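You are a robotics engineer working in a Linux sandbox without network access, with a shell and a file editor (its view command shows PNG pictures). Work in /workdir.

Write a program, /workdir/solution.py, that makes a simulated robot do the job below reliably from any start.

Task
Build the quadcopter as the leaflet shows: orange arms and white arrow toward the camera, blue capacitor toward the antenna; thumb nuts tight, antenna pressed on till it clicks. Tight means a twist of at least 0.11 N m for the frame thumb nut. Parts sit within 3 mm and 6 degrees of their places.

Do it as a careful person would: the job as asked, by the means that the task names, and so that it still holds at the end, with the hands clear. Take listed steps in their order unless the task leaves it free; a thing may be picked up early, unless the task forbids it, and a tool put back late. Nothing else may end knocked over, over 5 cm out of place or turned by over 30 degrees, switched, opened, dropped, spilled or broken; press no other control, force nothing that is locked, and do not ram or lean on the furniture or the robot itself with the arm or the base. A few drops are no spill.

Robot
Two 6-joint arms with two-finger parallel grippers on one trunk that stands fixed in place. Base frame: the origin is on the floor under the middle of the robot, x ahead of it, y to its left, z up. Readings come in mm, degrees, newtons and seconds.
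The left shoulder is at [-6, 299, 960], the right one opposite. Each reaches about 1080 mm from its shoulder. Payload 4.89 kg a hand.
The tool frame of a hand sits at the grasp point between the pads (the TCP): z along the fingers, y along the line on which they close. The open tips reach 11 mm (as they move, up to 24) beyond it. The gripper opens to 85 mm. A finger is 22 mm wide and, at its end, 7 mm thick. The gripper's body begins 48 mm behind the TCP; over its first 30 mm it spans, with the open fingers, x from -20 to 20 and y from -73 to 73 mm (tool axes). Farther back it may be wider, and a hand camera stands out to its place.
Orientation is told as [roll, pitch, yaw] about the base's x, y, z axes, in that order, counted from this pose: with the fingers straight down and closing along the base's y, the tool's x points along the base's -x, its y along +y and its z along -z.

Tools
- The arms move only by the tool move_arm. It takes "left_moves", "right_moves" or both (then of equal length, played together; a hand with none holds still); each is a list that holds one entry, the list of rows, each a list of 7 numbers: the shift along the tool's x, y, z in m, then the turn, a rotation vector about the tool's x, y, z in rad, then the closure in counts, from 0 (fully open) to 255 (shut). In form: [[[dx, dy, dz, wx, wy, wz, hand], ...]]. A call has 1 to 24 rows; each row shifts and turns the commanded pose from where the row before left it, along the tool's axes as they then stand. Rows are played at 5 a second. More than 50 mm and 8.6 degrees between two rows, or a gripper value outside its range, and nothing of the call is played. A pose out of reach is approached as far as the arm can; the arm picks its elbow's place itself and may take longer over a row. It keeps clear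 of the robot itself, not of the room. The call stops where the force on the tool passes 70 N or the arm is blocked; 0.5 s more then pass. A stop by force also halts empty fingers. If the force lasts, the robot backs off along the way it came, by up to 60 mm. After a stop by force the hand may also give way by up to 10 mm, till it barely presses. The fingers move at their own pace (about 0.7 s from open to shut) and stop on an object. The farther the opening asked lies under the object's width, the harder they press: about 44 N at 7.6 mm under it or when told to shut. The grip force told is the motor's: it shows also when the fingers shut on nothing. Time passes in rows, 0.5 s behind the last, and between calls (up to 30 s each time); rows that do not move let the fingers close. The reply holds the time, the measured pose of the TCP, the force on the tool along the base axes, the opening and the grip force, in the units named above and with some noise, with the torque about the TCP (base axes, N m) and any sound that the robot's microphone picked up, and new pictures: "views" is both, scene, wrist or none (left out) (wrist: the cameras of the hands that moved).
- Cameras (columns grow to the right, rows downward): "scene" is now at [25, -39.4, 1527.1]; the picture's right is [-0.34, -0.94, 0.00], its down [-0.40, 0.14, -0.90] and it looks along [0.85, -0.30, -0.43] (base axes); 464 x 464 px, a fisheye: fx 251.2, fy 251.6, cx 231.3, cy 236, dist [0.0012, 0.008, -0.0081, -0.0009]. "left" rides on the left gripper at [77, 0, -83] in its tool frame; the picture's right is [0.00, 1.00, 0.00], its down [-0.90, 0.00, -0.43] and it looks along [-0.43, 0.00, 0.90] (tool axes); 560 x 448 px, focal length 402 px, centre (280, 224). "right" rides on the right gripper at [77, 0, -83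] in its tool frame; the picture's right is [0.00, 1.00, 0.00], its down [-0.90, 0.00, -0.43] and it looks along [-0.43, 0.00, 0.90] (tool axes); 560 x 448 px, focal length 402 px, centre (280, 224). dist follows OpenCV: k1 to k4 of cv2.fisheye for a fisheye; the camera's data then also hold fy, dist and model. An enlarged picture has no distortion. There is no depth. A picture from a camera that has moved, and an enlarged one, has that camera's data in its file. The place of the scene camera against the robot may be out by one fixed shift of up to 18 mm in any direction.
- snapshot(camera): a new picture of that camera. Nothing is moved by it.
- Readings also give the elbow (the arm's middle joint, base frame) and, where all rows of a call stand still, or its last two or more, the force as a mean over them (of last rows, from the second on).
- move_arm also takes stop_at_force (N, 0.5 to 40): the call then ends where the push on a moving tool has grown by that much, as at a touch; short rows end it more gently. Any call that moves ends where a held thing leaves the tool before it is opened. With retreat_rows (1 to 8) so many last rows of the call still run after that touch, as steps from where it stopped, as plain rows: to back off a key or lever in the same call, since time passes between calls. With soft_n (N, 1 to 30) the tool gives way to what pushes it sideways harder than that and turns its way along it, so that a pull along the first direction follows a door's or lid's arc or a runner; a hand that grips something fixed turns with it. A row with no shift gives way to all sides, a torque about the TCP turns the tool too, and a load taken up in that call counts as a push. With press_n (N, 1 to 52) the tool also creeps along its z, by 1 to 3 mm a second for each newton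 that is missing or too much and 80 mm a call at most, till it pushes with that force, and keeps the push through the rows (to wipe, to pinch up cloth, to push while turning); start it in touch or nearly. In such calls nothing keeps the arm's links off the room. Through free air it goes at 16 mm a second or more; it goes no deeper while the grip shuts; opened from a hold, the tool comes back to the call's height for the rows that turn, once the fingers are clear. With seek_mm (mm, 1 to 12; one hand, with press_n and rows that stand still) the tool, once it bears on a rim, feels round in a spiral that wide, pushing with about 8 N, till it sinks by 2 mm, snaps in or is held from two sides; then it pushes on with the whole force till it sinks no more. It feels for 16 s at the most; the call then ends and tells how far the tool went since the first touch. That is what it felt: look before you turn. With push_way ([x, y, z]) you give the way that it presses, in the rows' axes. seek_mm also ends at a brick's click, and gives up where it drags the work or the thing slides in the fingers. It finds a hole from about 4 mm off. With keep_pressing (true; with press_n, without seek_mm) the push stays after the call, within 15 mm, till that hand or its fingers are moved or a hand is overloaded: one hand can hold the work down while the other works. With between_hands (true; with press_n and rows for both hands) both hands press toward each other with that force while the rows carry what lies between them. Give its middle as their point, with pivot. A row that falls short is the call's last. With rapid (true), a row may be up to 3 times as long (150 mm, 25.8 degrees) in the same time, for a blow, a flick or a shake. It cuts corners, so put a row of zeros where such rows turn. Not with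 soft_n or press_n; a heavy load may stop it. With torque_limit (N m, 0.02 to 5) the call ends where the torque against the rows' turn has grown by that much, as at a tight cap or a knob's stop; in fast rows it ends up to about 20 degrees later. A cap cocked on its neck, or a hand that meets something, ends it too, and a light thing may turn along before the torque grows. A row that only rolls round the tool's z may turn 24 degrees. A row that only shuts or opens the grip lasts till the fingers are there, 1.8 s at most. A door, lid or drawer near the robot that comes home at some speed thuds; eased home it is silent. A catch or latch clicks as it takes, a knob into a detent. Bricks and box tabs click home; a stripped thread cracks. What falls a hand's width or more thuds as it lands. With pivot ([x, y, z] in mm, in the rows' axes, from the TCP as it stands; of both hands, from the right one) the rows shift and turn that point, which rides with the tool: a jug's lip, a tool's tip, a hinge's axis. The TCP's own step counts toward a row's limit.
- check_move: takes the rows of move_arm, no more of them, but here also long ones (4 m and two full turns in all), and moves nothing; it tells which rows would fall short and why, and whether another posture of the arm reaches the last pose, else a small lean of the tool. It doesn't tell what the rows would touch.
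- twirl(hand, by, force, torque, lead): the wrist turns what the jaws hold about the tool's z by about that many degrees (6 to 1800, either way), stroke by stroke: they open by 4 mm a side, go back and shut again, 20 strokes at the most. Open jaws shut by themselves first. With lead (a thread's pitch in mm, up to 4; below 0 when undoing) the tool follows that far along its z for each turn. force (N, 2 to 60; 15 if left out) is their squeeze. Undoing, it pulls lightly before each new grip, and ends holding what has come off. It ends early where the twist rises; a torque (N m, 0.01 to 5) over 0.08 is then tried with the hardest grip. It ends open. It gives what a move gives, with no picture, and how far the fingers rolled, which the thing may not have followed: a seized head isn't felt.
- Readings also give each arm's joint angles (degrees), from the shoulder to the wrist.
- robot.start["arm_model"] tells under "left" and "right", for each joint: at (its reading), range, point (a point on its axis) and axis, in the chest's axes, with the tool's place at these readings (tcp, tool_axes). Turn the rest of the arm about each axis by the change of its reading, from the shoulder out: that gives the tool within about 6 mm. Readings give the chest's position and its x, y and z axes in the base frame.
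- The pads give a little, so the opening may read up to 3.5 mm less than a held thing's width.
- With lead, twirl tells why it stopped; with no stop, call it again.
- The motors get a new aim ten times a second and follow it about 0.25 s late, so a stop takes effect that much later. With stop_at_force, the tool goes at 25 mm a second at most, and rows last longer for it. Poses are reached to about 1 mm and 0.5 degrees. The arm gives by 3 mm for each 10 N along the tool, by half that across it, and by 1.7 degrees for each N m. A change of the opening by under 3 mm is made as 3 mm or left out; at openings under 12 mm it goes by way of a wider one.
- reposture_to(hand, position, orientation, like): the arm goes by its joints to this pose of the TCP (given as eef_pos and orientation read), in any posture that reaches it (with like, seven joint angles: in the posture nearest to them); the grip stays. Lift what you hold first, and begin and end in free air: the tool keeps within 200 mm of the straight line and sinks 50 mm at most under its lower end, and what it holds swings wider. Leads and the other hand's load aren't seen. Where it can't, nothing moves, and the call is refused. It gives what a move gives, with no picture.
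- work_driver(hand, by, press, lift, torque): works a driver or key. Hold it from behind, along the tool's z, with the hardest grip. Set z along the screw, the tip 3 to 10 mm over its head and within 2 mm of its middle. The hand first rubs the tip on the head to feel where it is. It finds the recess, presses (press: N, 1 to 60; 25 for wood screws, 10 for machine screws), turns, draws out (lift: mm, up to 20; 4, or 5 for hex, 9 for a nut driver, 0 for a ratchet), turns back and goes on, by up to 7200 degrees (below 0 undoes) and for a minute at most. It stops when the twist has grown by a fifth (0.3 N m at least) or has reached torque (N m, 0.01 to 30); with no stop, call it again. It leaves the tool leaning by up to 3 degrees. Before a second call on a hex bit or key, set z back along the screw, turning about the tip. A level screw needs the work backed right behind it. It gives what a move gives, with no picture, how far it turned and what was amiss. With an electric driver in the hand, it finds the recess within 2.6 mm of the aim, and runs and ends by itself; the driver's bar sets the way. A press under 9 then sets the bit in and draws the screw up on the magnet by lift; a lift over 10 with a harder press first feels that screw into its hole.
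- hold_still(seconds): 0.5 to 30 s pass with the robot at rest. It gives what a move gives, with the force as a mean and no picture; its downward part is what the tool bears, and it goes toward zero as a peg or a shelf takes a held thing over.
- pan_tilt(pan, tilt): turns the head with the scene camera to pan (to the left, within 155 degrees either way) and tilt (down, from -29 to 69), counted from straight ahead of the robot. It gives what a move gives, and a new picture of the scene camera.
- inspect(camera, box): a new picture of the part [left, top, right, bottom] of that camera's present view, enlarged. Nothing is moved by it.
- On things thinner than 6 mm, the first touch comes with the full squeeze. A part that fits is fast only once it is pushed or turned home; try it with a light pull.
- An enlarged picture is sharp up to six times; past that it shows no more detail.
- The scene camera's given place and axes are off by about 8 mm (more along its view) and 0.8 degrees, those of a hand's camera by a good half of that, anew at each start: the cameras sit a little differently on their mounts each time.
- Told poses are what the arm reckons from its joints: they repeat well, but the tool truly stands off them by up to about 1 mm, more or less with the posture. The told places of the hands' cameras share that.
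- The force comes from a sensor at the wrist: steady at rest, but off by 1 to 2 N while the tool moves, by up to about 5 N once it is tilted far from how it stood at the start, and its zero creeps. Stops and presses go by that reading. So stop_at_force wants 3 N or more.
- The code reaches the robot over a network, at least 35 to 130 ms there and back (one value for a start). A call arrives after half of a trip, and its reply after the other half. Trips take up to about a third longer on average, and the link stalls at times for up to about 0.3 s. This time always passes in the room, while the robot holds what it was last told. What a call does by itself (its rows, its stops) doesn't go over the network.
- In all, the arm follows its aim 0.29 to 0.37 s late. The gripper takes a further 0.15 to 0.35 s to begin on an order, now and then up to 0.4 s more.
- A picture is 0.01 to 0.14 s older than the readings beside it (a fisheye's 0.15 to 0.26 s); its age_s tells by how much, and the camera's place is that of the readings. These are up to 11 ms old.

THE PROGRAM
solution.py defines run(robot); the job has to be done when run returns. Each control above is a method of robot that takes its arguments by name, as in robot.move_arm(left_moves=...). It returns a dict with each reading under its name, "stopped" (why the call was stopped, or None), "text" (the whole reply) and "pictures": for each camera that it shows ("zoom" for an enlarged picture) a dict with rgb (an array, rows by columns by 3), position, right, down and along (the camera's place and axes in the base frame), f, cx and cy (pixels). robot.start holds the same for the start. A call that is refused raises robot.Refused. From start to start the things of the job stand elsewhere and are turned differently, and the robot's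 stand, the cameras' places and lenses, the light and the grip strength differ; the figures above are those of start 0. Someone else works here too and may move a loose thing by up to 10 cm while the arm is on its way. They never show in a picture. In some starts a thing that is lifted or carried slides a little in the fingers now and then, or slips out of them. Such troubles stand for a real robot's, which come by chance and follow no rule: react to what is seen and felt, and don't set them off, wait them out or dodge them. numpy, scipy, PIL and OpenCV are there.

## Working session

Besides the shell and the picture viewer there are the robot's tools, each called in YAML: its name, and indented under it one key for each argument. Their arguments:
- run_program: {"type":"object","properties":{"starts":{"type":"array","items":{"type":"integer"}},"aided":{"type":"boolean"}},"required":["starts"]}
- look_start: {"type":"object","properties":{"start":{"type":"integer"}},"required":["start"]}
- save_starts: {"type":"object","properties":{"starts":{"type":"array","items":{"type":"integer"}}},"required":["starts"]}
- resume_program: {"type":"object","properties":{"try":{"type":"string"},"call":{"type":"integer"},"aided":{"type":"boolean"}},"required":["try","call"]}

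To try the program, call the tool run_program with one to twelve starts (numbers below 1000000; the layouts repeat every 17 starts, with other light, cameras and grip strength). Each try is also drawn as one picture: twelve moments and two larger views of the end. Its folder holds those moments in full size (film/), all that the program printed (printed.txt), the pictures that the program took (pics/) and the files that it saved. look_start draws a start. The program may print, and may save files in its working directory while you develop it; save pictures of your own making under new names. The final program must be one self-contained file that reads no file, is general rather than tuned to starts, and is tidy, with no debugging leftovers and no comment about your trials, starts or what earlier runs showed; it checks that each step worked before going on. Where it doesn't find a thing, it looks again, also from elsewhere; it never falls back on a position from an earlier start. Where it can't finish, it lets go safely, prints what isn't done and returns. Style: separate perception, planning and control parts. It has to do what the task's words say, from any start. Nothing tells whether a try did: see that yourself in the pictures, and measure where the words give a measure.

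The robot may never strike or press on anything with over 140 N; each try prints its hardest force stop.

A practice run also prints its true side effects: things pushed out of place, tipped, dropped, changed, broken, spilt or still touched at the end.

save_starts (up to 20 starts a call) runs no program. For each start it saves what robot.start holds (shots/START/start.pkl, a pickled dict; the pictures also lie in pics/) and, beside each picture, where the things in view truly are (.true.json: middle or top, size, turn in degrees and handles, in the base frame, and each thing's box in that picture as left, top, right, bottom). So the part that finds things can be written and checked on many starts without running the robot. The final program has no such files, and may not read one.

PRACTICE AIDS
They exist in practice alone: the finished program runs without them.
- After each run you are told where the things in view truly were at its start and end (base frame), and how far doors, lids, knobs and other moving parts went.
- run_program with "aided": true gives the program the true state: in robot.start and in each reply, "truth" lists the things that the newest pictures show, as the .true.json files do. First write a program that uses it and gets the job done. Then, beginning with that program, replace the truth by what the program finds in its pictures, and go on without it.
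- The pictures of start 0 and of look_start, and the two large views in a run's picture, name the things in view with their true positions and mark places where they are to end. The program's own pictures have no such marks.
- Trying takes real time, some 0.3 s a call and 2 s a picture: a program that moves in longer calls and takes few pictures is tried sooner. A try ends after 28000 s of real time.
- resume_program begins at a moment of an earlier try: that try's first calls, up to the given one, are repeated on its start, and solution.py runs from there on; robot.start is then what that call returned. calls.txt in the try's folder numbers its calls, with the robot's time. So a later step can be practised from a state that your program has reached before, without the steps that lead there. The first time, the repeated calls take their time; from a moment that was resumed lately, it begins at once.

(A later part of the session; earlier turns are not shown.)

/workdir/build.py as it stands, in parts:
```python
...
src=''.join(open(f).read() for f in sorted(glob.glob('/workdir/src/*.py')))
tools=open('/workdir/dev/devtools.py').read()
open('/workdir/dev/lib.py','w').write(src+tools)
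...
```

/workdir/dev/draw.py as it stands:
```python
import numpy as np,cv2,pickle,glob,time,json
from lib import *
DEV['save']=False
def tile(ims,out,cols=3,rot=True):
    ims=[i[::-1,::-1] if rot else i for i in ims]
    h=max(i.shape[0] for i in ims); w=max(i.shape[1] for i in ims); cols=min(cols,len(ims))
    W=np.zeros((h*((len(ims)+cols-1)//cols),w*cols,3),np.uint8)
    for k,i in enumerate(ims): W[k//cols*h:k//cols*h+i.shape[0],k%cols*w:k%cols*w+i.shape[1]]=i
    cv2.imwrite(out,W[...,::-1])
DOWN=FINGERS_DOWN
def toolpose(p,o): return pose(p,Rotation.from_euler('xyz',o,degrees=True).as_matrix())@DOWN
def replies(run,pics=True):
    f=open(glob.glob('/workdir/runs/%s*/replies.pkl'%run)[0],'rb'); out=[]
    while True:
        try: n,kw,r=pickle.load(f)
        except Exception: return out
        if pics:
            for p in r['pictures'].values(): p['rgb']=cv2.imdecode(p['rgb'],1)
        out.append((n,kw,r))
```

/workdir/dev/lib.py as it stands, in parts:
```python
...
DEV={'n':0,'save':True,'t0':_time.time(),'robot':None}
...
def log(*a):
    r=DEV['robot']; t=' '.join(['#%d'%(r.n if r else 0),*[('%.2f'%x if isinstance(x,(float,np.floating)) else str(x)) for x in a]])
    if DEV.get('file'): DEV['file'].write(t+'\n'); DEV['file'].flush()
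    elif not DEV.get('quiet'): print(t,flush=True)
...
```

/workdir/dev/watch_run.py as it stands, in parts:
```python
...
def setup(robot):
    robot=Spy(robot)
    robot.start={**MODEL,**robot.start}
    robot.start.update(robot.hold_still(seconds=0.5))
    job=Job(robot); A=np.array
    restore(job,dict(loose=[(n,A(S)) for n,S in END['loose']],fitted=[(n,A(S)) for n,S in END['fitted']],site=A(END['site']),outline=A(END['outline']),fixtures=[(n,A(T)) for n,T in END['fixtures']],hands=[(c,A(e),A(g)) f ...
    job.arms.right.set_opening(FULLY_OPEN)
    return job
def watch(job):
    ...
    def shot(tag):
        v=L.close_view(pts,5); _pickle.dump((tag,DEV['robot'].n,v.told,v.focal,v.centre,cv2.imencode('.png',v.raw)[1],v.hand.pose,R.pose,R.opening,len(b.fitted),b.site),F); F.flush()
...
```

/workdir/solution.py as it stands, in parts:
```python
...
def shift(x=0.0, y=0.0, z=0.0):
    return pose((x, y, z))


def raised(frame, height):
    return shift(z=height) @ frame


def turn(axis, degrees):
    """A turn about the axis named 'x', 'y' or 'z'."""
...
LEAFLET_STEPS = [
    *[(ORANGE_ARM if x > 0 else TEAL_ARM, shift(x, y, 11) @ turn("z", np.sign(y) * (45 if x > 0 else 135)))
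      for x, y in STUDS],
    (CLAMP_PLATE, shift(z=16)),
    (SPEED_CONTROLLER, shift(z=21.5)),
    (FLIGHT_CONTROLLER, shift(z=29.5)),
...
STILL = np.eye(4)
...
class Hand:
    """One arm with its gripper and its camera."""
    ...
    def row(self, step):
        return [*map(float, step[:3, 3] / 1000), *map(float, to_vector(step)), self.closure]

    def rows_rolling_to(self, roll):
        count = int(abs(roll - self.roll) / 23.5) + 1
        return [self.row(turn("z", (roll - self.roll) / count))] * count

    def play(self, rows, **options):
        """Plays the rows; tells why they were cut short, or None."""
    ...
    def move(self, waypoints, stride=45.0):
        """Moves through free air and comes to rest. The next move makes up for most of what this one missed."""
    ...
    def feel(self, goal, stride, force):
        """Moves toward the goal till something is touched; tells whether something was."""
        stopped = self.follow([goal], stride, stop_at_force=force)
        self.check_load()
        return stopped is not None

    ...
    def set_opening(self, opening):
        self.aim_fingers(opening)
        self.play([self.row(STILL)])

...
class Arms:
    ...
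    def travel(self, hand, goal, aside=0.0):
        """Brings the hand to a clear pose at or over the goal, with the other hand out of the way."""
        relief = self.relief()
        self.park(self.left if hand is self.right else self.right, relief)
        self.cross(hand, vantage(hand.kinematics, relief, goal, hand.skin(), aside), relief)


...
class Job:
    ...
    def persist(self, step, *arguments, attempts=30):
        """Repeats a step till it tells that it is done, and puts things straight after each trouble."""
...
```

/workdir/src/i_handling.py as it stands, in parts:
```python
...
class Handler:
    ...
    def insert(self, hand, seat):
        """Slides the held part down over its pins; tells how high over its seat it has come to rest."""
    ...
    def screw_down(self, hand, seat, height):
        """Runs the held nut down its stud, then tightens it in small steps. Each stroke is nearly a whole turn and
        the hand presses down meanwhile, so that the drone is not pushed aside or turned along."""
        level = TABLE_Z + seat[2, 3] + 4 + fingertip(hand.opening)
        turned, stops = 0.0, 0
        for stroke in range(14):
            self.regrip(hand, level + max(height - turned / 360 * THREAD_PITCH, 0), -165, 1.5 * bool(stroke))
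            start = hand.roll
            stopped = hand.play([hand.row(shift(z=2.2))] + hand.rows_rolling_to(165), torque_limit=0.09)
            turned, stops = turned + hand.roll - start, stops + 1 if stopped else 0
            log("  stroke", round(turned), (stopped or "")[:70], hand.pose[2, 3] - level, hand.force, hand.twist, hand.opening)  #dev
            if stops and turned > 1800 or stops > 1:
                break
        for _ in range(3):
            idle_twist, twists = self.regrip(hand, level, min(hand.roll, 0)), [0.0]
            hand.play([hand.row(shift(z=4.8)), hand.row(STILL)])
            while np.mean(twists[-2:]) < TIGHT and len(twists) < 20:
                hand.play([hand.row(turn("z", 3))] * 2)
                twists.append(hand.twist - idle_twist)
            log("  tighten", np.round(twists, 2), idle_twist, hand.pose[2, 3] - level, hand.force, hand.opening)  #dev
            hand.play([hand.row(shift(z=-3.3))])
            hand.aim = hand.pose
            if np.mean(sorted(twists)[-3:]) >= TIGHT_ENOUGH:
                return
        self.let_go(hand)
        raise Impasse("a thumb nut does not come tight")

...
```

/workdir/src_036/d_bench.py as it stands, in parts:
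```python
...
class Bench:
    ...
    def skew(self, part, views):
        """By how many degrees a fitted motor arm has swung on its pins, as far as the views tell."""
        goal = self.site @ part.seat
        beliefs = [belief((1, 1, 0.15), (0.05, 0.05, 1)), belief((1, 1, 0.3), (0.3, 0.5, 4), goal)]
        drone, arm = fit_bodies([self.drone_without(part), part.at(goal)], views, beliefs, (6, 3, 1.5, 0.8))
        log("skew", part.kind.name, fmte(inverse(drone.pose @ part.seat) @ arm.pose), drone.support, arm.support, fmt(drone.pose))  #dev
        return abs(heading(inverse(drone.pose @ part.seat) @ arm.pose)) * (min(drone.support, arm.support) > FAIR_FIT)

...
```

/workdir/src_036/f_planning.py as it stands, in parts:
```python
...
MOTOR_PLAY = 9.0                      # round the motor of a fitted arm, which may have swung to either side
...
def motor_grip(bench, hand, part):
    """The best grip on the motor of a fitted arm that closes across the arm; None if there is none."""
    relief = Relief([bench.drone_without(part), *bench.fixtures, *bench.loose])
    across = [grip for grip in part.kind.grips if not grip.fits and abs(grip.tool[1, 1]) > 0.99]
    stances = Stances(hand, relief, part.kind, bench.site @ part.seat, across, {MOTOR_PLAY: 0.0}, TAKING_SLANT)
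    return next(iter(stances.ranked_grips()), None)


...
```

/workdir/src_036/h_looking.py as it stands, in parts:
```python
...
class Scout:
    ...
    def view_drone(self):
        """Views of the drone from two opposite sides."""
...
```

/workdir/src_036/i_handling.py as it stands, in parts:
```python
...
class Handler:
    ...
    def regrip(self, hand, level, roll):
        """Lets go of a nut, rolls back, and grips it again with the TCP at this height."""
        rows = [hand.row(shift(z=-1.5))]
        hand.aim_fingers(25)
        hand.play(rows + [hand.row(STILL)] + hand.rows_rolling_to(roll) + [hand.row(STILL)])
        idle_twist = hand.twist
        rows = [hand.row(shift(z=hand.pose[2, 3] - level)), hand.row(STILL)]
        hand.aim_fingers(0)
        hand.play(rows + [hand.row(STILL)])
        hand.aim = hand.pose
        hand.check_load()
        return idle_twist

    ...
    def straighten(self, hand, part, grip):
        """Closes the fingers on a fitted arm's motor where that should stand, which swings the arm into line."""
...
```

```bash
cd /workdir && sed -n 82,113p runs/037_start310/log.txt | cut -c1-200; awk '$1>=295 && $1<=362' /tmp/a2.txt | cut -c1-130
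```

```text
#299 plan thumb nut right 4.87 (722.73 -469.79 744.01 y1.78 l0.01) False (830.00 -500.00 744.02 y-15.00 l0.00) grip 17 [-5.10 0.00 -31.23 | 0.00 12.00 0.00] 5.00
#305      measure thumb nut free (723.08 -470.22 743.80 y-28.11 l0.46) 0.96 rest (722.98 -470.14 743.96 y-27.77 l0.00) 0.96 144.02
#305      measure thumb nut free (729.55 -472.90 745.71 y-148.65 l60.36) 0.52 rest (729.44 -472.89 752.91 y-112.43 l89.99) 0.43 56.65
#305      measure thumb nut free (722.87 -470.34 743.59 y-3.01 l1.30) 0.96 rest (723.00 -470.17 743.91 y-1.21 l0.01) 0.94 140.90
#305      measure thumb nut free (720.20 -464.64 752.98 y24.69 l112.60) 0.57 rest (720.15 -464.15 752.93 y25.44 l90.00) 0.35 48.57
#305      measure thumb nut free (723.08 -470.11 743.66 y-152.14 l0.87) 0.96 rest (722.98 -470.14 743.95 y-152.49 l0.00) 0.96 143.58
#305     merits [69, 11, 65, 23, 68]
#305      measure thumb nut free (722.71 -469.83 757.74 y152.76 l174.43) 0.88 rest (723.50 -470.83 756.21 y154.79 l179.99) 0.68 101.99
#305     collar [0.7 0.9]
#305 examined thumb nut (722.98 -470.14 743.96 y-27.77 l0.00) 0.96 144.02
#307  down [0.54 -0.15 0.55 | -0.04 0.10 0.18] [-0.8  0.9  2. ]
#308  shut 17.20 [0.54 -0.02 0.34 | 0.07 0.10 -0.31] [-0.6  1.   2.6]
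#310  held [-0.53 -0.24 -0.03 | 0.05 0.01 0.01] 0.93 48.28
#312  held [0.03 -0.11 0.09 | 0.01 -0.01 0.00] 0.89 42.90
#315  set [-0.42 -0.34 0.25 | 0.06 -0.20 0.04] [-0.1  1.1  2.2]
#317 plan thumb nut right 0.01 (830.36 -500.48 743.68 y-15.02 l0.21) True (767.75 -333.35 788.82 y-1.43 l0.01) grip 17 [0.00 0.00 -27.52 | 0.00 0.00 0.00] 5.00
#323      measure thumb nut free (829.57 -500.35 744.20 y-16.73 l0.32) 0.99 rest (829.66 -500.37 744.08 y-16.94 l0.00) 0.99 148.30
#323      measure thumb nut free (836.50 -502.00 747.83 y-138.23 l65.98) 0.57 rest (836.13 -501.99 752.88 y-104.27 l89.99) 0.53 70.22
#323      measure thumb nut free (829.40 -500.42 744.11 y19.68 l1.82) 0.98 rest (829.67 -500.38 744.07 y19.22 l0.00) 0.99 148.30
#323      measure thumb nut free (828.91 -500.03 758.40 y-61.72 l172.86) 0.89 rest (830.72 -501.10 756.31 y-63.57 l180.00) 0.60 90.32
#323     merits [78, 17, 76, 60]
#323      measure thumb nut free (828.85 -499.96 758.41 y164.05 l172.17) 0.89 rest (830.75 -501.08 756.31 y167.23 l180.00) 0.61 91.44
#323     collar [0.6 0.8]
#323 examined thumb nut (829.66 -500.37 744.08 y-16.94 l0.00) 0.99 148.30
#325  down [0.16 0.10 0.40 | -0.00 0.20 -0.12] [-0.2  0.1  1.2]
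#326  shut 17.20 [0.16 0.10 0.40 | -0.00 0.20 -0.12] [-0.1  0.4  1. ]
#328  held [-0.25 -0.14 -0.03 | -0.01 0.03 -0.00] 0.99 47.69
#330  drone (789.65 -302.09 740.40 y88.46 l0.07) 0.77 936.49
#330  held [-1.41 -0.07 -0.46 | 0.00 0.03 -0.01] 1.00 31.68
#336  hover drone [0.08 0.06 -0.15 | -0.14 -0.02 0.13] 0.79 524.35 part [0.04 0.07 -0.18 | 0.01 -0.00 0.01] 0.93 42.59
#338    lined up 0 [-0.17  0.17]
#344  insert thumb nut 0 True at 2.06 [-0.26 0.23 2.10 | 0.14 0.25 0.29] [-0.1  0.3  1.5]
295   0.1  -0.7 -1.70 |  0.9  1.7  1.7  0.9 | 1 rows roll 35 w 17 z 817.8 F [-1.6  0.4  5.4] T 0.11 
297   0.1  -0.7 -1.70 |  0.9  1.7  1.6  0.9 | 1 rows roll 36 w 22 z 817.8 F [-0.4  0.3  0.9] T 0.01 
299   0.1  -0.7 -1.72 |  0.9  1.8  1.6  0.9 | fitted
333   0.4  -0.7 -1.64 |  0.9  1.7  1.4  0.9 | 6 rows roll -2 w 17 z 828.1 F [-0.1  0.2  1.3] T 0.01 
335   0.4  -0.6 -1.66 |  1.0  1.7  1.4  0.9 | 3 rows roll -2 w 17 z 825.2 F [-0.1 -0.1  1.3] T 0.03 
338   0.4  -0.6 -1.67 |  1.0  1.7  1.4  0.9 | 4 rows roll -3 w 17 z 823.4 F [-0.5 -0.1  1.3] T 0.03 
340  -0.3  -0.2 -1.36 |  0.7  1.1  1.1  0.8 | 5 rows roll -3 w 17 z 818.6 F [-0.1  0.3  1. ] T 0.03 
342  -0.5  -0.1 -1.31 |  0.7  1.0  0.9  0.7 | 1 rows roll -3 w 17 z 817.8 F [-0.7  0.4 -1.5] T 0.04 
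344  -0.5  -0.2 -1.33 |  0.5  1.0  1.1  0.8 | 8 rows roll -3 w 17 z 817.8 F [-0.1  0.3  1.5] T 0.03 STOP
346  -0.5  -0.3 -1.37 |  0.6  1.1  1.1  0.9 | 10 rows roll -164 w 25 z 817.7 F [-0.2  0.2  1.2] T 0.02 
348  -0.6  -0.4 -1.33 |  0.7  0.9  0.9  0.8 | 3 rows roll -164 w 18 z 819.7 F [-0.3  1.2  1.3] T 0.01 
350  -0.6  -0.5 -1.34 |  0.7  1.0  1.0  0.8 | 16 rows roll 164 w 18 z 819.1 F [-1.6  0.7  5.2] T 0.02 
352  -0.7  -0.5 -1.37 |  0.8  1.0  1.1  0.9 | 18 rows roll -165 w 25 z 819.2 F [0.  0.3 0.8] T 0.00 
354  -0.7  -0.7 -1.38 |  0.7  1.0  1.1  0.9 | 3 rows roll -165 w 17 z 819.1 F [-0.2  0.6  1. ] T 0.00 
356  -0.7  -0.8 -1.36 |  0.7  1.1  1.1  0.8 | 16 rows roll 165 w 17 z 818.4 F [-1.5  0.6  5.4] T 0.02 
358  -0.8  -0.8 -1.43 |  0.6  1.1  1.2  0.9 | 18 rows roll -165 w 25 z 818.2 F [-0.1  0.4  0.8] T -0.01 
360  -0.8  -1.0 -1.46 |  0.8  1.2  1.3  0.9 | 3 rows roll -165 w 18 z 818.2 F [-0.2  0.9  1.1] T 0.00 
362  -0.7  -0.9 -1.36 |  0.7  1.1  1.2  0.8 | 16 rows roll 165 w 18 z 817.5 F [-1.2  1.   5.4] T 0.03 
```

```bash
cd /workdir && cp src_036/*.py src/ && python3 - <<'E'
import sys
sys.path.insert(0,'/workdir/dev'); from sub import *
sub('i_handling.py','np.mean(sorted(twists)[-3:])','np.mean(sorted(twists[1:])[-3:])')
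E
cat > dev/w1.py <<'E'
def run(robot):
    job=setup(robot); shot=watch(job); b=job.bench; R=job.arms.right; play=R.play
    for i,(kind,seat) in enumerate(LEAFLET_STEPS[13:17]):
        R.play=Hand.play.__get__(R)
        job.persist(job.advance,kind,seat); shot('fitted %d'%i)
        views=job.scout.view_drone(); sk=[b.skew(p,views) for p in b.fitted[1:5]]; log('SKEWS',np.round(sk,2))
        if i==3: break
        part=b.fitted[1+int(np.argmax(sk))]
        grip=motor_grip(b,R,part); log('GRIP',grip is not None,int(np.argmax(sk)))
        if grip:
            R.play=play
            job.handler.straighten(R,part,grip); shot('straightened %d'%int(np.argmax(sk)))
            views=job.scout.view_drone(); sk=[b.skew(p,views) for p in b.fitted[1:5]]; log('SKEWS after',np.round(sk,2))
E
python3 build.py dev dev/mid_310.py dev/watch_run.py dev/w1.py && python3 -m py_compile solution.py && echo ok
```

```text
ok
```

resume_program:
  try: "034_start310"
  call: 516

```text
start 310: the program ran to its end; ended at 1741 s after 316 calls; force stops 0; side effects: none; picture: runs/038_start310/film.png
truly, at the start (base frame, mm): bottom plate middle [853.0, -244.0, 767.0], turned 109.0 degrees; orange motor arm middle [743.0, -3.0, 769.0], turned -90.0 degrees; standoff middle [758.0, -485.0, 758.0], turned -61.0 degrees; orange motor arm middle [843.0, -3.0, 769.0], turned -90.0 degrees; teal motor arm middle [793.0, -3.0, 769.0], turned -90.0 degrees; standoff middle [728.0, -655.0, 758.0], turned 111.0 degrees; teal motor arm middle [893.0, -3.0, 769.0], turned -90.0 degrees; standoff middle [692.0, -534.0, 754.0], turned -69.0 degrees; clamp plate middle [838.0, -718.0, 767.0], turned 43.0 degrees; speed controller board middle [838.0, -490.0, 749.0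], turned -89.0 degrees; flight controller board middle [896.0, -495.0, 748.0], turned -89.0 degrees; nose camera middle [991.0, 106.0, 753.0], turned -109.0 degrees; top plate middle [822.0, -691.0, 755.0], turned 1.0 degrees; frame thumb nut middle [719.0, -474.0, 750.0], turned 112.0 degrees; frame thumb nut middle [745.0, -526.0, 750.0], turned -89.0 degrees; frame thumb nut middle [687.0, -676.0, 746.0], turned -26.0 degrees
truly, at the end (base frame, mm): bottom plate middle [793.0, -313.0, 767.0], turned 87.0 degrees; orange motor arm middle [741.0, -236.0, 765.0], turned 132.0 degrees; orange motor arm middle [852.0, -241.0, 765.0], turned 43.0 degrees; standoff middle [771.0, -336.0, 772.0], turned 19.0 degrees; teal motor arm middle [846.0, -375.0, 765.0], turned -47.0 degrees; standoff middle [774.0, -273.0, 772.0], turned 53.0 degrees; teal motor arm middle [734.0, -369.0, 765.0], turned -138.0 degrees; standoff middle [816.0, -275.0, 772.0], turned 30.0 degrees; clamp plate middle [793.0, -305.0, 768.0], turned -93.0 degrees; speed controller board middle [793.0, -314.0, 766.0], turned 87.0 degrees; nose camera middle [798.0, -240.0, 764.0], turned 87.0 degrees; top plate middle [793.0, -306.0, 788.0], turned -93.0 degrees; frame thumb nut middle [771.0, -337.0, 795.0], turned 89.0 degrees; frame thumb nut middle [775.0, -273.0, 795.0], turned -104.0 degrees; frame thumb nut middle [816.0, -275.0, 795.0], turned -55.0 degrees; frame thumb nut middle [813.0, -339.0, 795.0], turned -177.0 degrees
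```

```bash
cd /workdir && cp dev/final_033.py solution.py && grep -n "SKEWS\|GRIP\|straighten\|skew\|tighten" runs/038_start310/log.txt | cut -c1-190;  python3 dev/t64.py 038_start310 | cut -c1-130
```

```text
31:#57   tighten [0.   0.12 0.12 0.14 0.17 0.17 0.21] -0.01 0.00 [-3.  -0.3  9.1] 17.20
34:#66 skew orange motor arm [0.26 0.44 -0.09 | 0.04 0.07 0.31] 0.88 0.73 (789.76 -302.07 740.19 y89.51 l0.14)
35:#66 skew orange motor arm [0.13 0.37 0.11 | 0.08 -0.26 1.61] 0.88 0.76 (789.76 -302.07 740.20 y89.51 l0.14)
36:#66 skew teal motor arm [-0.49 -0.18 -0.21 | -0.05 -0.37 1.04] 0.87 0.67 (789.76 -302.07 740.19 y89.51 l0.14)
37:#66 skew teal motor arm [-0.44 -0.21 0.12 | -0.06 -0.57 0.13] 0.87 0.65 (789.76 -302.07 740.19 y89.51 l0.14)
38:#66 SKEWS [0.31 1.61 1.04 0.13]
39:#66 GRIP True 1
40:#72 straighten orange motor arm (886.08 -196.74 786.64 y-135.40 l179.90) 27.30 [0.2 0.6 1.6] 0.01
43:#83 skew orange motor arm [0.37 0.47 -0.08 | 0.03 0.08 0.43] 0.80 0.70 (790.65 -302.37 740.16 y88.36 l0.11)
44:#83 skew orange motor arm [0.01 0.37 0.13 | 0.05 -0.21 1.60] 0.81 0.71 (790.64 -302.37 740.16 y88.36 l0.11)
45:#83 skew teal motor arm [-0.31 -0.48 -0.11 | -0.02 -0.51 1.71] 0.81 0.83 (790.64 -302.37 740.16 y88.36 l0.11)
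46:#83 skew teal motor arm [-0.39 -0.25 0.16 | -0.05 -0.57 0.25] 0.81 0.66 (790.64 -302.37 740.16 y88.36 l0.11)
47:#83 SKEWS after [0.43 1.6  1.71 0.25]
72:#134   tighten [0.   0.13 0.17 0.17 0.19 0.22] 0.00 -0.35 [-1.8 -0.5  6.8] 17.20
75:#143 skew orange motor arm [0.26 0.31 0.04 | 0.01 0.54 0.46] 0.83 0.65 (791.41 -303.30 739.98 y88.12 l0.09)
76:#143 skew orange motor arm [-0.64 0.55 0.26 | 0.02 -0.15 1.60] 0.83 0.65 (791.41 -303.30 739.98 y88.12 l0.09)
77:#143 skew teal motor arm [-0.17 -0.84 0.04 | -0.02 0.11 2.06] 0.83 0.82 (791.41 -303.30 739.98 y88.12 l0.09)
78:#143 skew teal motor arm [-0.67 -0.53 0.40 | -0.03 -0.48 0.45] 0.83 0.65 (791.41 -303.30 739.98 y88.12 l0.09)
79:#143 SKEWS [0.46 1.6  2.06 0.45]
80:#143 GRIP True 2
81:#149 straighten teal motor arm (883.53 -412.44 785.53 y132.90 l179.80) 27.30 [0.1 0.3 1.5] 0.02
84:#160 skew orange motor arm [0.32 0.71 -0.27 | 0.04 0.31 0.16] 0.75 0.78 (790.13 -304.20 740.36 y87.51 l0.08)
85:#160 skew orange motor arm [0.08 0.25 -0.03 | -0.01 -0.56 1.98] 0.75 0.70 (790.12 -304.20 740.36 y87.51 l0.07)
86:#160 skew teal motor arm [-0.58 -0.39 -0.31 | -0.02 -0.17 1.67] 0.75 0.73 (790.12 -304.20 740.36 y87.51 l0.07)
87:#160 skew teal motor arm [-0.65 -0.28 0.16 | -0.04 -0.97 0.22] 0.75 0.62 (790.12 -304.20 740.36 y87.51 l0.07)
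88:#160 SKEWS after [0.16 1.98 1.67 0.22]
115:#213   tighten [0.   0.13 0.12 0.16 0.16 0.24] 0.02 0.53 [-1.6 -0.1  8.7] 17.20
118:#222 skew orange motor arm [0.29 0.59 0.00 | 0.05 0.28 0.21] 0.84 0.71 (790.82 -304.02 740.10 y87.10 l0.10)
119:#222 skew orange motor arm [-0.17 0.48 0.07 | 0.03 0.12 1.59] 0.84 0.72 (790.82 -304.02 740.09 y87.10 l0.10)
120:#222 skew teal motor arm [-0.35 -0.29 -0.13 | -0.03 -0.26 1.31] 0.84 0.68 (790.82 -304.02 740.10 y87.10 l0.10)
121:#222 skew teal motor arm [-0.36 -0.21 0.10 | -0.05 -0.40 0.24] 0.84 0.63 (790.82 -304.02 740.10 y87.10 l0.10)
122:#222 SKEWS [0.21 1.59 1.31 0.24]
123:#222 GRIP True 1
124:#228 straighten orange motor arm (890.68 -202.22 786.37 y-138.10 l179.86) 27.30 [-0.2  0.9  1.8] -0.02
127:#239 skew orange motor arm [0.28 0.42 0.07 | -0.01 -0.00 0.29] 0.84 0.71 (792.06 -305.84 740.17 y86.57 l0.11)
128:#239 skew orange motor arm [0.08 0.41 0.17 | 0.04 -0.02 1.71] 0.84 0.71 (792.06 -305.84 740.17 y86.57 l0.11)
129:#239 skew teal motor arm [-0.36 -0.36 -0.03 | -0.04 -0.53 1.38] 0.84 0.78 (792.06 -305.84 740.17 y86.57 l0.11)
130:#239 skew teal motor arm [-0.41 -0.45 0.21 | -0.05 -0.56 0.35] 0.84 0.67 (792.06 -305.84 740.17 y86.57 l0.11)
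131:#239 SKEWS after [0.29 1.71 1.38 0.35]
173:#307   tighten [0.   0.17 0.16 0.18 0.27] 0.00 -0.55 [-2.3  0.3  7.1] 17.20
176:#316 skew orange motor arm [0.21 0.47 -0.04 | -0.01 0.17 0.32] 0.82 0.71 (792.60 -305.93 740.26 y86.75 l0.08)
177:#316 skew orange motor arm [-0.08 0.22 0.04 | 0.02 -0.11 1.79] 0.82 0.73 (792.60 -305.93 740.26 y86.75 l0.08)
178:#316 skew teal motor arm [-0.40 -0.38 -0.17 | -0.02 -0.48 1.28] 0.82 0.70 (792.60 -305.92 740.26 y86.75 l0.09)
179:#316 skew teal motor arm [-0.31 -0.36 0.16 | -0.05 -0.55 0.30] 0.82 0.66 (792.60 -305.93 740.26 y86.75 l0.08)
180:#316 SKEWS [0.32 1.79 1.28 0.3 ]
  6   0.0   0.0  0.00 |  0.2  0.3  0.3  0.2 | begin
 61   0.5  -0.3 -0.69 |  1.2  1.4  0.8  0.7 | fitted 0
 70   0.5  -0.4 -0.75 |  1.2  1.6  1.2  0.7 | 11 rows roll -38 w 46 z 786.5 F [-0.2 -0.1  1.6] T 0.01 
 72   1.3  -0.7 -1.78 |  1.2  1.4  1.3  0.7 | 1 rows roll -38 w 27 z 786.6 F [0.2 0.6 1.6] T 0.01 
 74   1.3  -0.8 -1.79 |  1.0  1.7  1.2  0.7 | 1 rows roll -39 w 46 z 786.5 F [-0.1  0.2  1.4] T 0.01 
 76   1.3  -0.8 -1.81 |  0.9  1.5  1.2  0.7 | 6 rows roll -39 w 46 z 830.9 F [-0.2  0.1  0.7] T -0.01 
 77   1.3  -0.7 -1.83 |  1.0  1.5  1.2  0.8 | straightened 1
 79   1.3  -0.8 -1.81 |  1.0  1.4  1.3  0.7 | 1 rows roll -39 w 85 z 830.8 F [-0.3  0.1  0.7] T -0.01 
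138   1.7  -1.5 -2.10 |  1.0  1.5  1.3  0.8 | fitted 1
147   1.7  -1.5 -2.11 |  1.1  1.6  1.2  0.8 | 11 rows roll 38 w 46 z 786.2 F [-0.1  0.3  1. ] T 0.02 
149   0.7  -2.5 -2.64 |  1.0  1.6  1.2  0.7 | 1 rows roll 38 w 27 z 785.5 F [0.1 0.3 1.5] T 0.02 
151   0.7  -2.5 -2.65 |  1.0  1.6  1.2  0.7 | 1 rows roll 38 w 46 z 785.5 F [-0.3  0.1  1.3] T 0.03 
153   0.7  -2.5 -2.64 |  1.0  1.6  1.1  0.7 | 6 rows roll 38 w 46 z 830.3 F [-0.3  0.   0.6] T 0.00 
154   0.7  -2.5 -2.63 |  1.0  1.7  1.1  0.7 | straightened 2
156   0.8  -2.5 -2.65 |  1.0  1.6  1.2  0.7 | 1 rows roll 38 w 85 z 830.2 F [-0.3  0.2  0.8] T 0.00 
217   1.4  -2.5 -3.21 |  1.3  1.7  1.3  0.9 | fitted 2
226   1.5  -2.5 -3.15 |  1.2  1.9  1.3  0.8 | 11 rows roll -36 w 46 z 785.9 F [-0.4  0.1  1.4] T 0.01 
228   2.3  -3.6 -3.83 |  1.3  1.7  1.5  0.8 | 1 rows roll -36 w 27 z 786.4 F [-0.2  0.9  1.8] T -0.02 
230   2.5  -3.9 -3.75 |  1.2  2.0  1.5  0.9 | 1 rows roll -36 w 46 z 786.3 F [-0.1  0.3  1.5] T 0.01 
232   2.5  -3.9 -3.73 |  1.2  1.8  1.3  0.8 | 6 rows roll -36 w 46 z 830.5 F [0.1 0.2 0.7] T 0.00 
233   2.5  -3.9 -3.76 |  1.1  1.7  1.4  0.9 | straightened 1
235   2.5  -3.9 -3.74 |  1.1  1.7  1.3  0.8 | 1 rows roll -36 w 85 z 830.4 F [0.1 0.5 0.6] T 0.00 
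311   3.5  -4.3 -3.45 |  1.3  1.5  0.6  0.7 | fitted 3
```

```bash
cd /workdir && python3 - <<'E'
import sys
sys.path.insert(0,'/workdir/dev'); from sub import *
sub('i_handling.py','hand.play([hand.row(shift(z=2.2))] + hand.rows_rolling_to(165)','hand.play([hand.row(shift(z=DEV["press"])), hand.row(STILL)] + hand.rows_rolling_to(165)')
sub('i_handling.py','rows = [hand.row(shift(z=-1.5))]','rows = [hand.row(shift(z=0.7 - DEV["press"]))]')
E
cat > dev/w1.py <<'E'
def run(robot):
    DEV['press']=5.0
    job=setup(robot); shot=watch(job); b=job.bench
    kind,seat=LEAFLET_STEPS[13]
    job.persist(job.advance,kind,seat); shot('fitted')
    views=job.scout.view_drone(); sk=[b.skew(p,views) for p in b.fitted[1:5]]; log('SKEWS',np.round(sk,2))
E
python3 build.py dev dev/mid_310.py dev/watch_run.py dev/w1.py && python3 -m py_compile solution.py && echo ok
```

```text
ok
```

resume_program:
  try: "034_start310"
  call: 516

```text
start 310: the program ran to its end; ended at 1211 s after 102 calls; force stops 0; side effects: none; picture: runs/039_start310/film.png
truly, at the start (base frame, mm): bottom plate middle [853.0, -244.0, 767.0], turned 109.0 degrees; orange motor arm middle [743.0, -3.0, 769.0], turned -90.0 degrees; standoff middle [758.0, -485.0, 758.0], turned -61.0 degrees; orange motor arm middle [843.0, -3.0, 769.0], turned -90.0 degrees; teal motor arm middle [793.0, -3.0, 769.0], turned -90.0 degrees; standoff middle [728.0, -655.0, 758.0], turned 111.0 degrees; teal motor arm middle [893.0, -3.0, 769.0], turned -90.0 degrees; standoff middle [692.0, -534.0, 754.0], turned -69.0 degrees; clamp plate middle [838.0, -718.0, 767.0], turned 43.0 degrees; speed controller board middle [838.0, -490.0, 749.0], turned -89.0 degrees; flight controller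 board middle [896.0, -495.0, 748.0], turned -89.0 degrees; nose camera middle [991.0, 106.0, 753.0], turned -109.0 degrees; top plate middle [822.0, -691.0, 755.0], turned 1.0 degrees; frame thumb nut middle [719.0, -474.0, 750.0], turned 112.0 degrees; frame thumb nut middle [745.0, -526.0, 750.0], turned -89.0 degrees; frame thumb nut middle [687.0, -676.0, 746.0], turned -26.0 degrees
truly, at the end (base frame, mm): bottom plate middle [790.0, -309.0, 767.0], turned 90.0 degrees; orange motor arm middle [734.0, -234.0, 765.0], turned 135.0 degrees; orange motor arm middle [845.0, -234.0, 765.0], turned 46.0 degrees; standoff middle [769.0, -333.0, 772.0], turned 22.0 degrees; teal motor arm middle [846.0, -368.0, 765.0], turned -45.0 degrees; standoff middle [769.0, -270.0, 772.0], turned 55.0 degrees; teal motor arm middle [734.0, -367.0, 765.0], turned -136.0 degrees; standoff middle [811.0, -269.0, 772.0], turned 32.0 degrees; clamp plate middle [790.0, -301.0, 768.0], turned -90.0 degrees; speed controller board middle [789.0, -309.0, 766.0], turned 90.0 degrees; flight controller board middle [790.0, -301.0, 773.0], turned 89.0 degrees; nose camera middle [790.0, -235.0, 764.0], turned 91.0 degrees; top plate middle [790.0, -301.0, 788.0], turned -90.0 degrees; frame thumb nut middle [724.0, -470.0, 750.0], turned 111.0 degrees; frame thumb nut middle [769.0, -269.0, 795.0], turned -100.0 degrees; frame thumb nut middle [744.0, -568.0, 750.0], turned -174.0 degrees
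```

```bash
cd /workdir && cp dev/final_033.py solution.py; grep -n "SKEWS\|GRIP\|straighten\|tighten\|insert" runs/039_start310/log.txt | cut -c1-190;  python3 dev/t64.py 039_start310 | cut -c1-130
```

```text
21:#35  insert thumb nut 0 True at 3.51 [-0.28 -0.13 3.49 | 0.04 0.26 -0.14] [-0.3  0.   2. ]
30:#91   tighten [0.   0.18 0.18 0.22] -0.02 0.24 [-2.2 -0.2  9.5] 17.20
37:#102 SKEWS [0.2  1.68 1.5  0.33]
  6   0.0   0.0  0.00 |  0.3  0.3  0.2  0.2 | begin
 22   0.1  -0.1  0.16 | -0.0  0.1  0.1 -0.0 | 6 rows roll 1 w 18 z 828.8 F [-0.1  0.1  1.2] T 0.00 
 24   0.1  -0.1  0.18 |  0.0  0.1 -0.1 -0.0 | 3 rows roll 1 w 18 z 825.5 F [-0.5  0.5  1.1] T -0.01 
 27   0.1  -0.0  0.17 | -0.0  0.1 -0.2  0.0 | 4 rows roll 1 w 18 z 825.4 F [-0.3  0.3  1.1] T 0.00 
 29   0.1  -0.0  0.17 |  0.0  0.1 -0.1 -0.0 | 4 rows roll 1 w 18 z 824.4 F [-0.2  0.2  1.2] T 0.01 
 31  -0.7  -0.4  1.05 | -1.5 -0.7 -1.0 -1.0 | 5 rows roll 1 w 18 z 820.6 F [-1.7 -0.1  2. ] T 0.01 
 33  -0.7  -0.5  1.10 | -1.5 -0.7 -0.9 -1.1 | 1 rows roll 1 w 18 z 820.6 F [-0.8 -0.3  3.7] T 0.01 
 35  -0.6  -0.6  1.10 | -1.6 -0.6 -1.0 -1.1 | 8 rows roll 1 w 18 z 820.6 F [-0.3  0.   2. ] T 0.01 STOP
 37  -0.2  -0.1  0.30 | -0.3  0.3 -0.0 -0.3 | 9 rows roll 165 w 18 z 820.1 F [-7.5 -1.4 12.5] T 0.01 
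 39   0.1  -0.2  0.28 | -0.3  0.5 -0.2 -0.4 | 18 rows roll -165 w 25 z 819.7 F [-0.5  0.2  1.1] T 0.00 
 41   0.1  -0.5  0.44 | -0.5  0.3 -0.3 -0.6 | 3 rows roll -165 w 17 z 820.9 F [-0.2  1.2  1. ] T -0.01 
 43   0.1  -0.3  0.39 | -0.4  0.4 -0.2 -0.6 | 17 rows roll 165 w 17 z 820.1 F [-2.6  0.2  8.3] T 0.03 
 45   0.2  -0.4  0.35 | -0.3  0.5 -0.3 -0.6 | 18 rows roll -165 w 25 z 820.2 F [-0.5  0.5  0.9] T -0.02 
 47   0.2  -0.5  0.42 | -0.4  0.4 -0.4 -0.7 | 3 rows roll -165 w 18 z 820.3 F [-1.1  0.2  1.2] T 0.00 
 49   0.2  -0.3  0.36 | -0.2  0.5 -0.0 -0.6 | 17 rows roll 165 w 18 z 819.6 F [-3.8  0.  11. ] T 0.03 
 51   0.3  -0.4  0.30 | -0.2  0.6 -0.3 -0.6 | 18 rows roll -165 w 25 z 819.4 F [-0.4  0.1  1.1] T -0.01 
 53   0.3  -0.4  0.39 | -0.3  0.5 -0.5 -0.7 | 3 rows roll -165 w 18 z 819.5 F [-0.1  0.5  1. ] T -0.01 
 55   0.4  -0.6  0.28 | -0.2  0.7 -0.7 -0.6 | 17 rows roll 165 w 18 z 818.7 F [-2.8 -0.1 10.8] T 0.04 
 57   0.4  -0.5  0.26 | -0.2  0.7 -0.3 -0.6 | 18 rows roll -165 w 25 z 818.6 F [-0.3 -0.3  1. ] T -0.01 
 59   0.4  -0.5  0.26 | -0.2  0.7 -0.1 -0.6 | 3 rows roll -165 w 17 z 818.7 F [-0.4 -0.4  1.1] T -0.01 
 61   0.3  -0.4  0.18 | -0.0  0.8  0.1 -0.4 | 17 rows roll 165 w 17 z 817.6 F [-2.3 -0.3  9.3] T 0.00 
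 63   0.5  -0.4  0.18 | -0.1  0.8  0.0 -0.5 | 18 rows roll -165 w 25 z 817.7 F [-0.1 -0.3  1.4] T 0.00 
 65   0.5  -0.5  0.32 | -0.2  0.7 -0.4 -0.7 | 3 rows roll -164 w 18 z 817.7 F [-0.4  0.2  1. ] T -0.01 
 67   0.4  -0.5  0.17 |  0.0  0.8  0.1 -0.4 | 17 rows roll 165 w 18 z 816.9 F [-2.6  0.1  9.3] T 0.01 
 69   0.5  -0.4  0.17 |  0.0  0.9  0.0 -0.5 | 18 rows roll -165 w 25 z 817.9 F [-0.3  0.   0.7] T 0.01 
 71   0.6  -0.5  0.17 |  0.0  0.9 -0.2 -0.5 | 3 rows roll -165 w 18 z 816.7 F [-0.4  0.3  1.2] T 0.00 
 73   0.4  -0.3  0.02 |  0.2  1.0  0.2 -0.2 | 17 rows roll 165 w 18 z 815.9 F [-2.5 -0.5  9.2] T 0.06 
 75   0.4  -0.5  0.07 |  0.2  1.0 -0.1 -0.3 | 18 rows roll -165 w 25 z 816.4 F [-0.2 -0.1  0.8] T 0.00 
 77   0.3  -0.5  0.08 |  0.2  1.0 -0.0 -0.3 | 3 rows roll -165 w 17 z 817.6 F [-0.3  0.4  0.9] T 0.02 
 79   0.2  -0.3  0.07 |  0.2  1.0  0.1 -0.2 | 17 rows roll -140 w 17 z 817.5 F [ 0.2 -0.1  1.6] T -0.09 STOP
 81   0.0   0.1  0.02 |  0.1  0.8 -0.2 -0.4 | 4 rows roll -141 w 25 z 821.3 F [-0.2 -0.3  0.5] T -0.02 
 83  -0.2   0.1  0.08 |  0.1  0.8 -0.1 -0.5 | 3 rows roll -141 w 17 z 817.8 F [-0.3  0.4  0.9] T 0.01 
 85  -0.1   0.1 -0.00 |  0.2  0.9  0.0 -0.3 | 2 rows roll -141 w 17 z 817.7 F [-2.3  0.   7.1] T 0.01 
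 87  -0.1   0.2  0.04 |  0.2  1.0 -0.1 -0.4 | 2 rows roll -136 w 17 z 817.7 F [-2.9  0.   9.4] T 0.16 
 89  -0.2   0.2 -0.04 |  0.3  1.0 -0.0 -0.3 | 2 rows roll -130 w 17 z 817.7 F [-2.3 -0.1  8.9] T 0.16 
 91  -0.2   0.2 -0.08 |  0.3  1.0  0.1 -0.3 | 2 rows roll -124 w 17 z 817.7 F [-2.2 -0.2  9.5] T 0.20 
 93  -0.0   0.1 -0.03 |  0.2  1.0 -0.1 -0.4 | 1 rows roll -123 w 17 z 817.7 F [-1.1 -0.1  5.4] T 0.07 
 95   0.0   0.1 -0.02 |  0.2  1.0 -0.3 -0.5 | 1 rows roll -123 w 22 z 817.8 F [-0.3 -0.1  1.1] T 0.01 
 97  -0.1   0.0 -0.20 |  0.3  1.2  0.4 -0.2 | fitted
```

```bash
cd /workdir && ls runs/034_start310 | head -20; grep -rl "truly" runs/034_start310 runs/035_start310 2>/dev/null | head
```

```text
calls.txt
film
film.png
pics
printed.txt
solution.py
```

View /workdir/runs/034_start310/film.png

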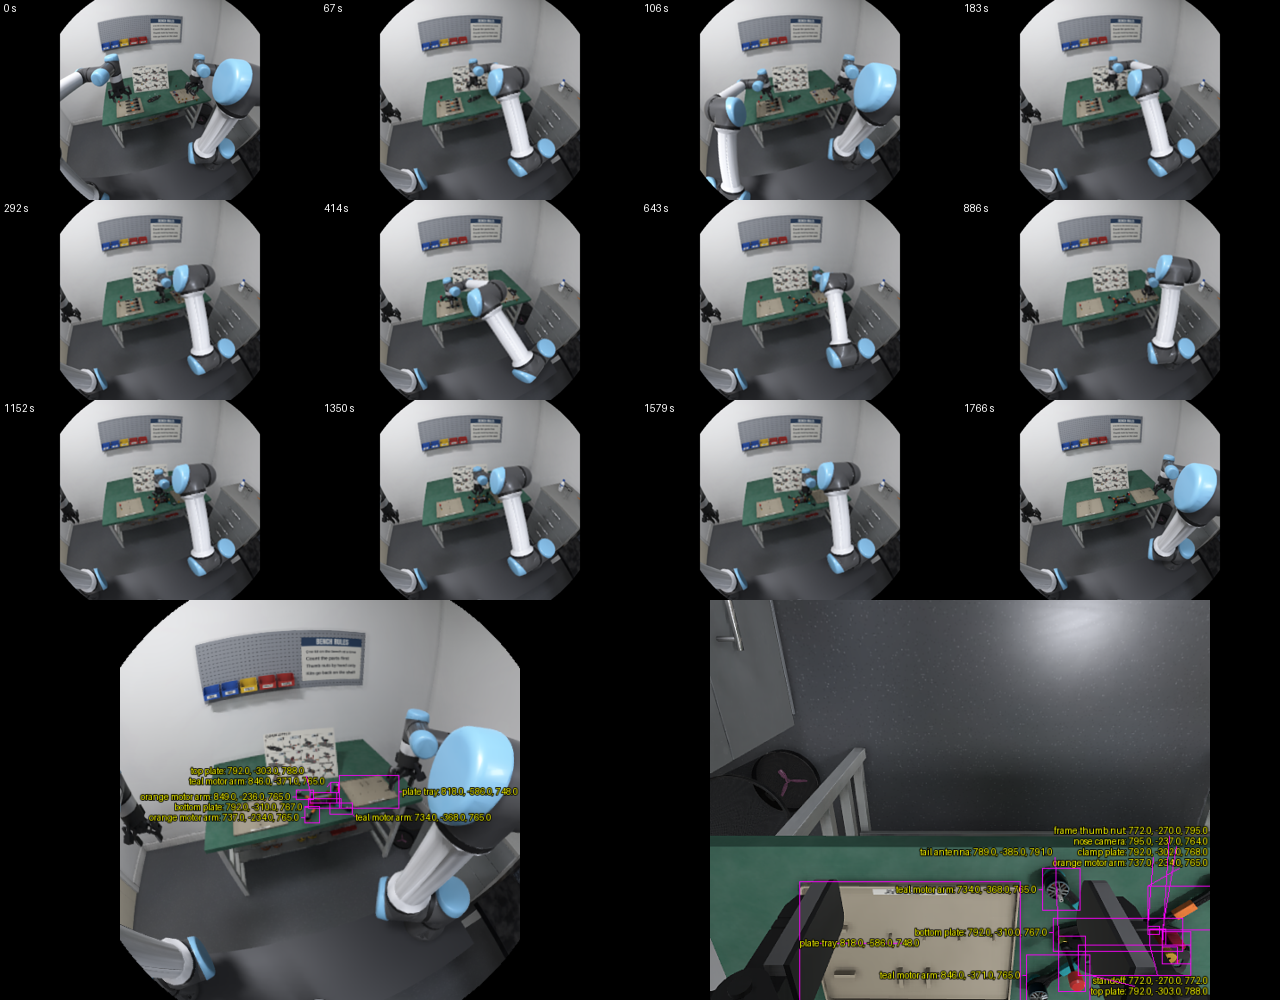

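```bash
cd /workdir && cat > dev/w1.py <<'E'
def run(robot):
    DEV['press']=2.2
    job=setup(robot); shot=watch(job); b=job.bench; R=job.arms.right
    job.scout.view_drone()
    part=b.fitted[2]; grip=motor_grip(b,R,part)
    tool, opening = b.site @ part.seat @ grip.tool, grip.width + 2 * MOTOR_PLAY
    job.arms.travel(R, raised(tool, 55)); R.set_opening(opening); R.feel(tool,5,4)
    R.set_opening(grip.width+4)
    for d in (4,6,8,10,12,14,16,18):
        R.move([b.site@part.seat@shift(0,d,0)@grip.tool],3)
    R.set_opening(opening); R.move([raised(R.aim,45)],12); shot('done')
    b.site=b.site@turn('z',4)
    views=job.scout.view_drone(); sk=[b.skew(p,views) for p in b.fitted[1:5]]; log('SKEWS',np.round(sk,2))
E
python3 build.py dev dev/mid_310.py dev/watch_run.py dev/w1.py && python3 -m py_compile solution.py && echo ok; grep -n "def arm_pieces\|def motor_arm" -A16 src/b_shapes.py; sed -n 8,16p src/b_shapes.py; sed -n 128,142p src/b_shapes.py; sed -n 216,228p src/bb_kinds.py
```

```text
ok
146:def motor_arm_pieces(colour):
147-    root = rounded(mirrored([(34.1, 5.45), (10, 6.35), (-20.35, 6.35)]), [0.1, 5, 4.4, 4.4, 5, 0.1])
148-    sleeve = [at_height(rectangle(34.1, 61.9, -6.15, 6.15), z) for z in (0.25, 6.95)]
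149-    return [slab(root, 0.25, 4.75, "black", [circle(4.55), circle(4.55, (-PEG_SPACING, 0))]),
150-            box(20, 34.1, -3.3, 3.3, 4.75, 7, "black"),
151-            Piece(np.vstack(sleeve + [at_height(rectangle(34.7, 61.3, -5.55, 5.55), 7.7)]), colour),
152-            slab(rectangle(61.9, 80.9, -5.65, 5.65), 0.25, 4.75, "black"), box(61.9, 92, -3.3, 3.3, 4.75, 7, "black"),
153-            slab(np.vstack([[(80.9, 5.65), (80.9, -5.65)], circle(28.7, MOTOR)]), 0.25, 4.75, "black"),
154-            turned([(18, -11), (27.5, -1), (27.5, 0.25)], colour, MOTOR, traced=False),
155-            turned([(27.8, 4.75), (27.8, 20.4), (26, 21.1)], "black", MOTOR),
156-            turned([(25, 21.1), (24, 21.6)], "metal", MOTOR), turned([(5, 21.6), (5, 38)], "metal", MOTOR)]
157-
158-
159-def clamp_plate_pieces():
160-    holes = [circle(4.45, at) for at in STUDS] + [circle(16.2)]
161-    pieces = [slab(rounded(rectangle(-40.9, 40.9, -28.9, 28.9), 8.8), 0.2, 2.3, "black", holes)]
162-    for at in STACK_PINS:
TRAY_FLOOR = 4.0
CORNERS = [(1, 1), (1, -1), (-1, -1), (-1, 1)]
STUDS = [(32.0 * a, 21.0 * b) for a, b in CORNERS]
STACK_PINS = [(15.25 * a, 15.25 * b) for a, b in CORNERS]
CAMERA_PINS = [(62.0, 11.5), (62.0, -11.5)]
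SOCKET = (-82.0, 0.0)
MOTOR = (105.0, 0.0)
STUD_TOP = 55.0
PEG_SPACING = 15.0


def bottom_plate_pieces():
    outline = rounded(mirrored([(78, 17.95), (40, 28.9), (-40, 28.9), (-92.9, 9.95)]), 6.9)
    windows = [rounded(rectangle(-8.1, 8.1, -9.1, 9.1), 4.2), rounded(rectangle(-68.1, -49.9, -5.1, 5.1), 4.2)]
    pieces = [slab(outline, 8.8, 10.8, "black", windows)] + arrow(49, 56, 63.1, 3.4, 9.9, 11.1, "orange")
    for x, y in STUDS:
        peg = (x - np.sign(x) * PEG_SPACING / 2 ** 0.5, y - np.sign(y) * PEG_SPACING / 2 ** 0.5)
        pieces += [turned([(14, 0), (14, 8.8)], "black", (x, y), traced=False),
                   turned([(4, 11), (4, 43.2)], "metal", (x, y)),
                   turned([(4.06, 43.2), (4.06, STUD_TOP - 1.2), (1.9, STUD_TOP)], "steel", (x, y)),
                   turned([(4, 11), (4, 14.3), (2, 15.6)], "metal", peg)]
    pieces += [turned([(3.6, 11), (3.6, 21.5), (1.6, 23)], "metal", at) for at in CAMERA_PINS]
    return pieces + [turned([(14, 0), (14, 8.8)], "black", (-80, 0), traced=False),
                     slab(circle(11, SOCKET, 6, 30), 11.1, 14.8, "gold"),
# The steps of the leaflet: each part with its seat in the bottom plate's frame.
LEAFLET_STEPS = [
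    *[(ORANGE_ARM if x > 0 else TEAL_ARM, shift(x, y, 11) @ turn("z", np.sign(y) * (45 if x > 0 else 135)))
      for x, y in STUDS],
    (CLAMP_PLATE, shift(z=16)),
    (SPEED_CONTROLLER, shift(z=21.5)),
    (FLIGHT_CONTROLLER, shift(z=29.5)),
    (NOSE_CAMERA, shift(CAMERA_PINS[0][0], 0, 11)),
    *[(STANDOFF, shift(x, y, 18.5)) for x, y in STUDS],
    (TOP_PLATE, shift(z=46.5)),
    *[(NUT, shift(*STUDS[corner], 49)) for corner in (0, 2, 1, 3)],
    (ANTENNA, shift(*SOCKET, 15)),
]
```

resume_program:
  try: "034_start310"
  call: 516

```text
start 310: the program ran to its end; ended at 1112 s after 44 calls; force stops 0; side effects: none; picture: runs/040_start310/film.png
truly, at the start (base frame, mm): bottom plate middle [853.0, -244.0, 767.0], turned 109.0 degrees; orange motor arm middle [743.0, -3.0, 769.0], turned -90.0 degrees; standoff middle [758.0, -485.0, 758.0], turned -61.0 degrees; orange motor arm middle [843.0, -3.0, 769.0], turned -90.0 degrees; teal motor arm middle [793.0, -3.0, 769.0], turned -90.0 degrees; standoff middle [728.0, -655.0, 758.0], turned 111.0 degrees; teal motor arm middle [893.0, -3.0, 769.0], turned -90.0 degrees; standoff middle [692.0, -534.0, 754.0], turned -69.0 degrees; clamp plate middle [838.0, -718.0, 767.0], turned 43.0 degrees; speed controller board middle [838.0, -490.0, 749.0], turned -89.0 degrees; flight controller board middle [896.0, -495.0, 748.0], turned -89.0 degrees; nose camera middle [991.0, 106.0, 753.0], turned -109.0 degrees; top plate middle [822.0, -691.0, 755.0], turned 1.0 degrees; frame thumb nut middle [719.0, -474.0, 750.0], turned 112.0 degrees; frame thumb nut middle [745.0, -526.0, 750.0], turned -89.0 degrees; frame thumb nut middle [687.0, -676.0, 746.0], turned -26.0 degrees
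truly, at the end (base frame, mm): bottom plate middle [790.0, -308.0, 767.0], turned 93.0 degrees; orange motor arm middle [733.0, -234.0, 765.0], turned 135.0 degrees; orange motor arm middle [840.0, -228.0, 765.0], turned 51.0 degrees; standoff middle [770.0, -333.0, 772.0], turned 24.0 degrees; teal motor arm middle [847.0, -367.0, 765.0], turned -45.0 degrees; standoff middle [768.0, -270.0, 772.0], turned 58.0 degrees; teal motor arm middle [735.0, -368.0, 765.0], turned -135.0 degrees; standoff middle [810.0, -267.0, 772.0], turned 35.0 degrees; clamp plate middle [790.0, -300.0, 768.0], turned -88.0 degrees; speed controller board middle [791.0, -308.0, 766.0], turned 92.0 degrees; flight controller board middle [790.0, -300.0, 773.0], turned 92.0 degrees; nose camera middle [787.0, -235.0, 764.0], turned 93.0 degrees; top plate middle [790.0, -301.0, 788.0], turned -88.0 degrees; frame thumb nut middle [724.0, -470.0, 750.0], turned 111.0 degrees; frame thumb nut middle [748.0, -523.0, 750.0], turned -90.0 degrees; frame thumb nut middle [744.0, -568.0, 750.0], turned -174.0 degrees
```

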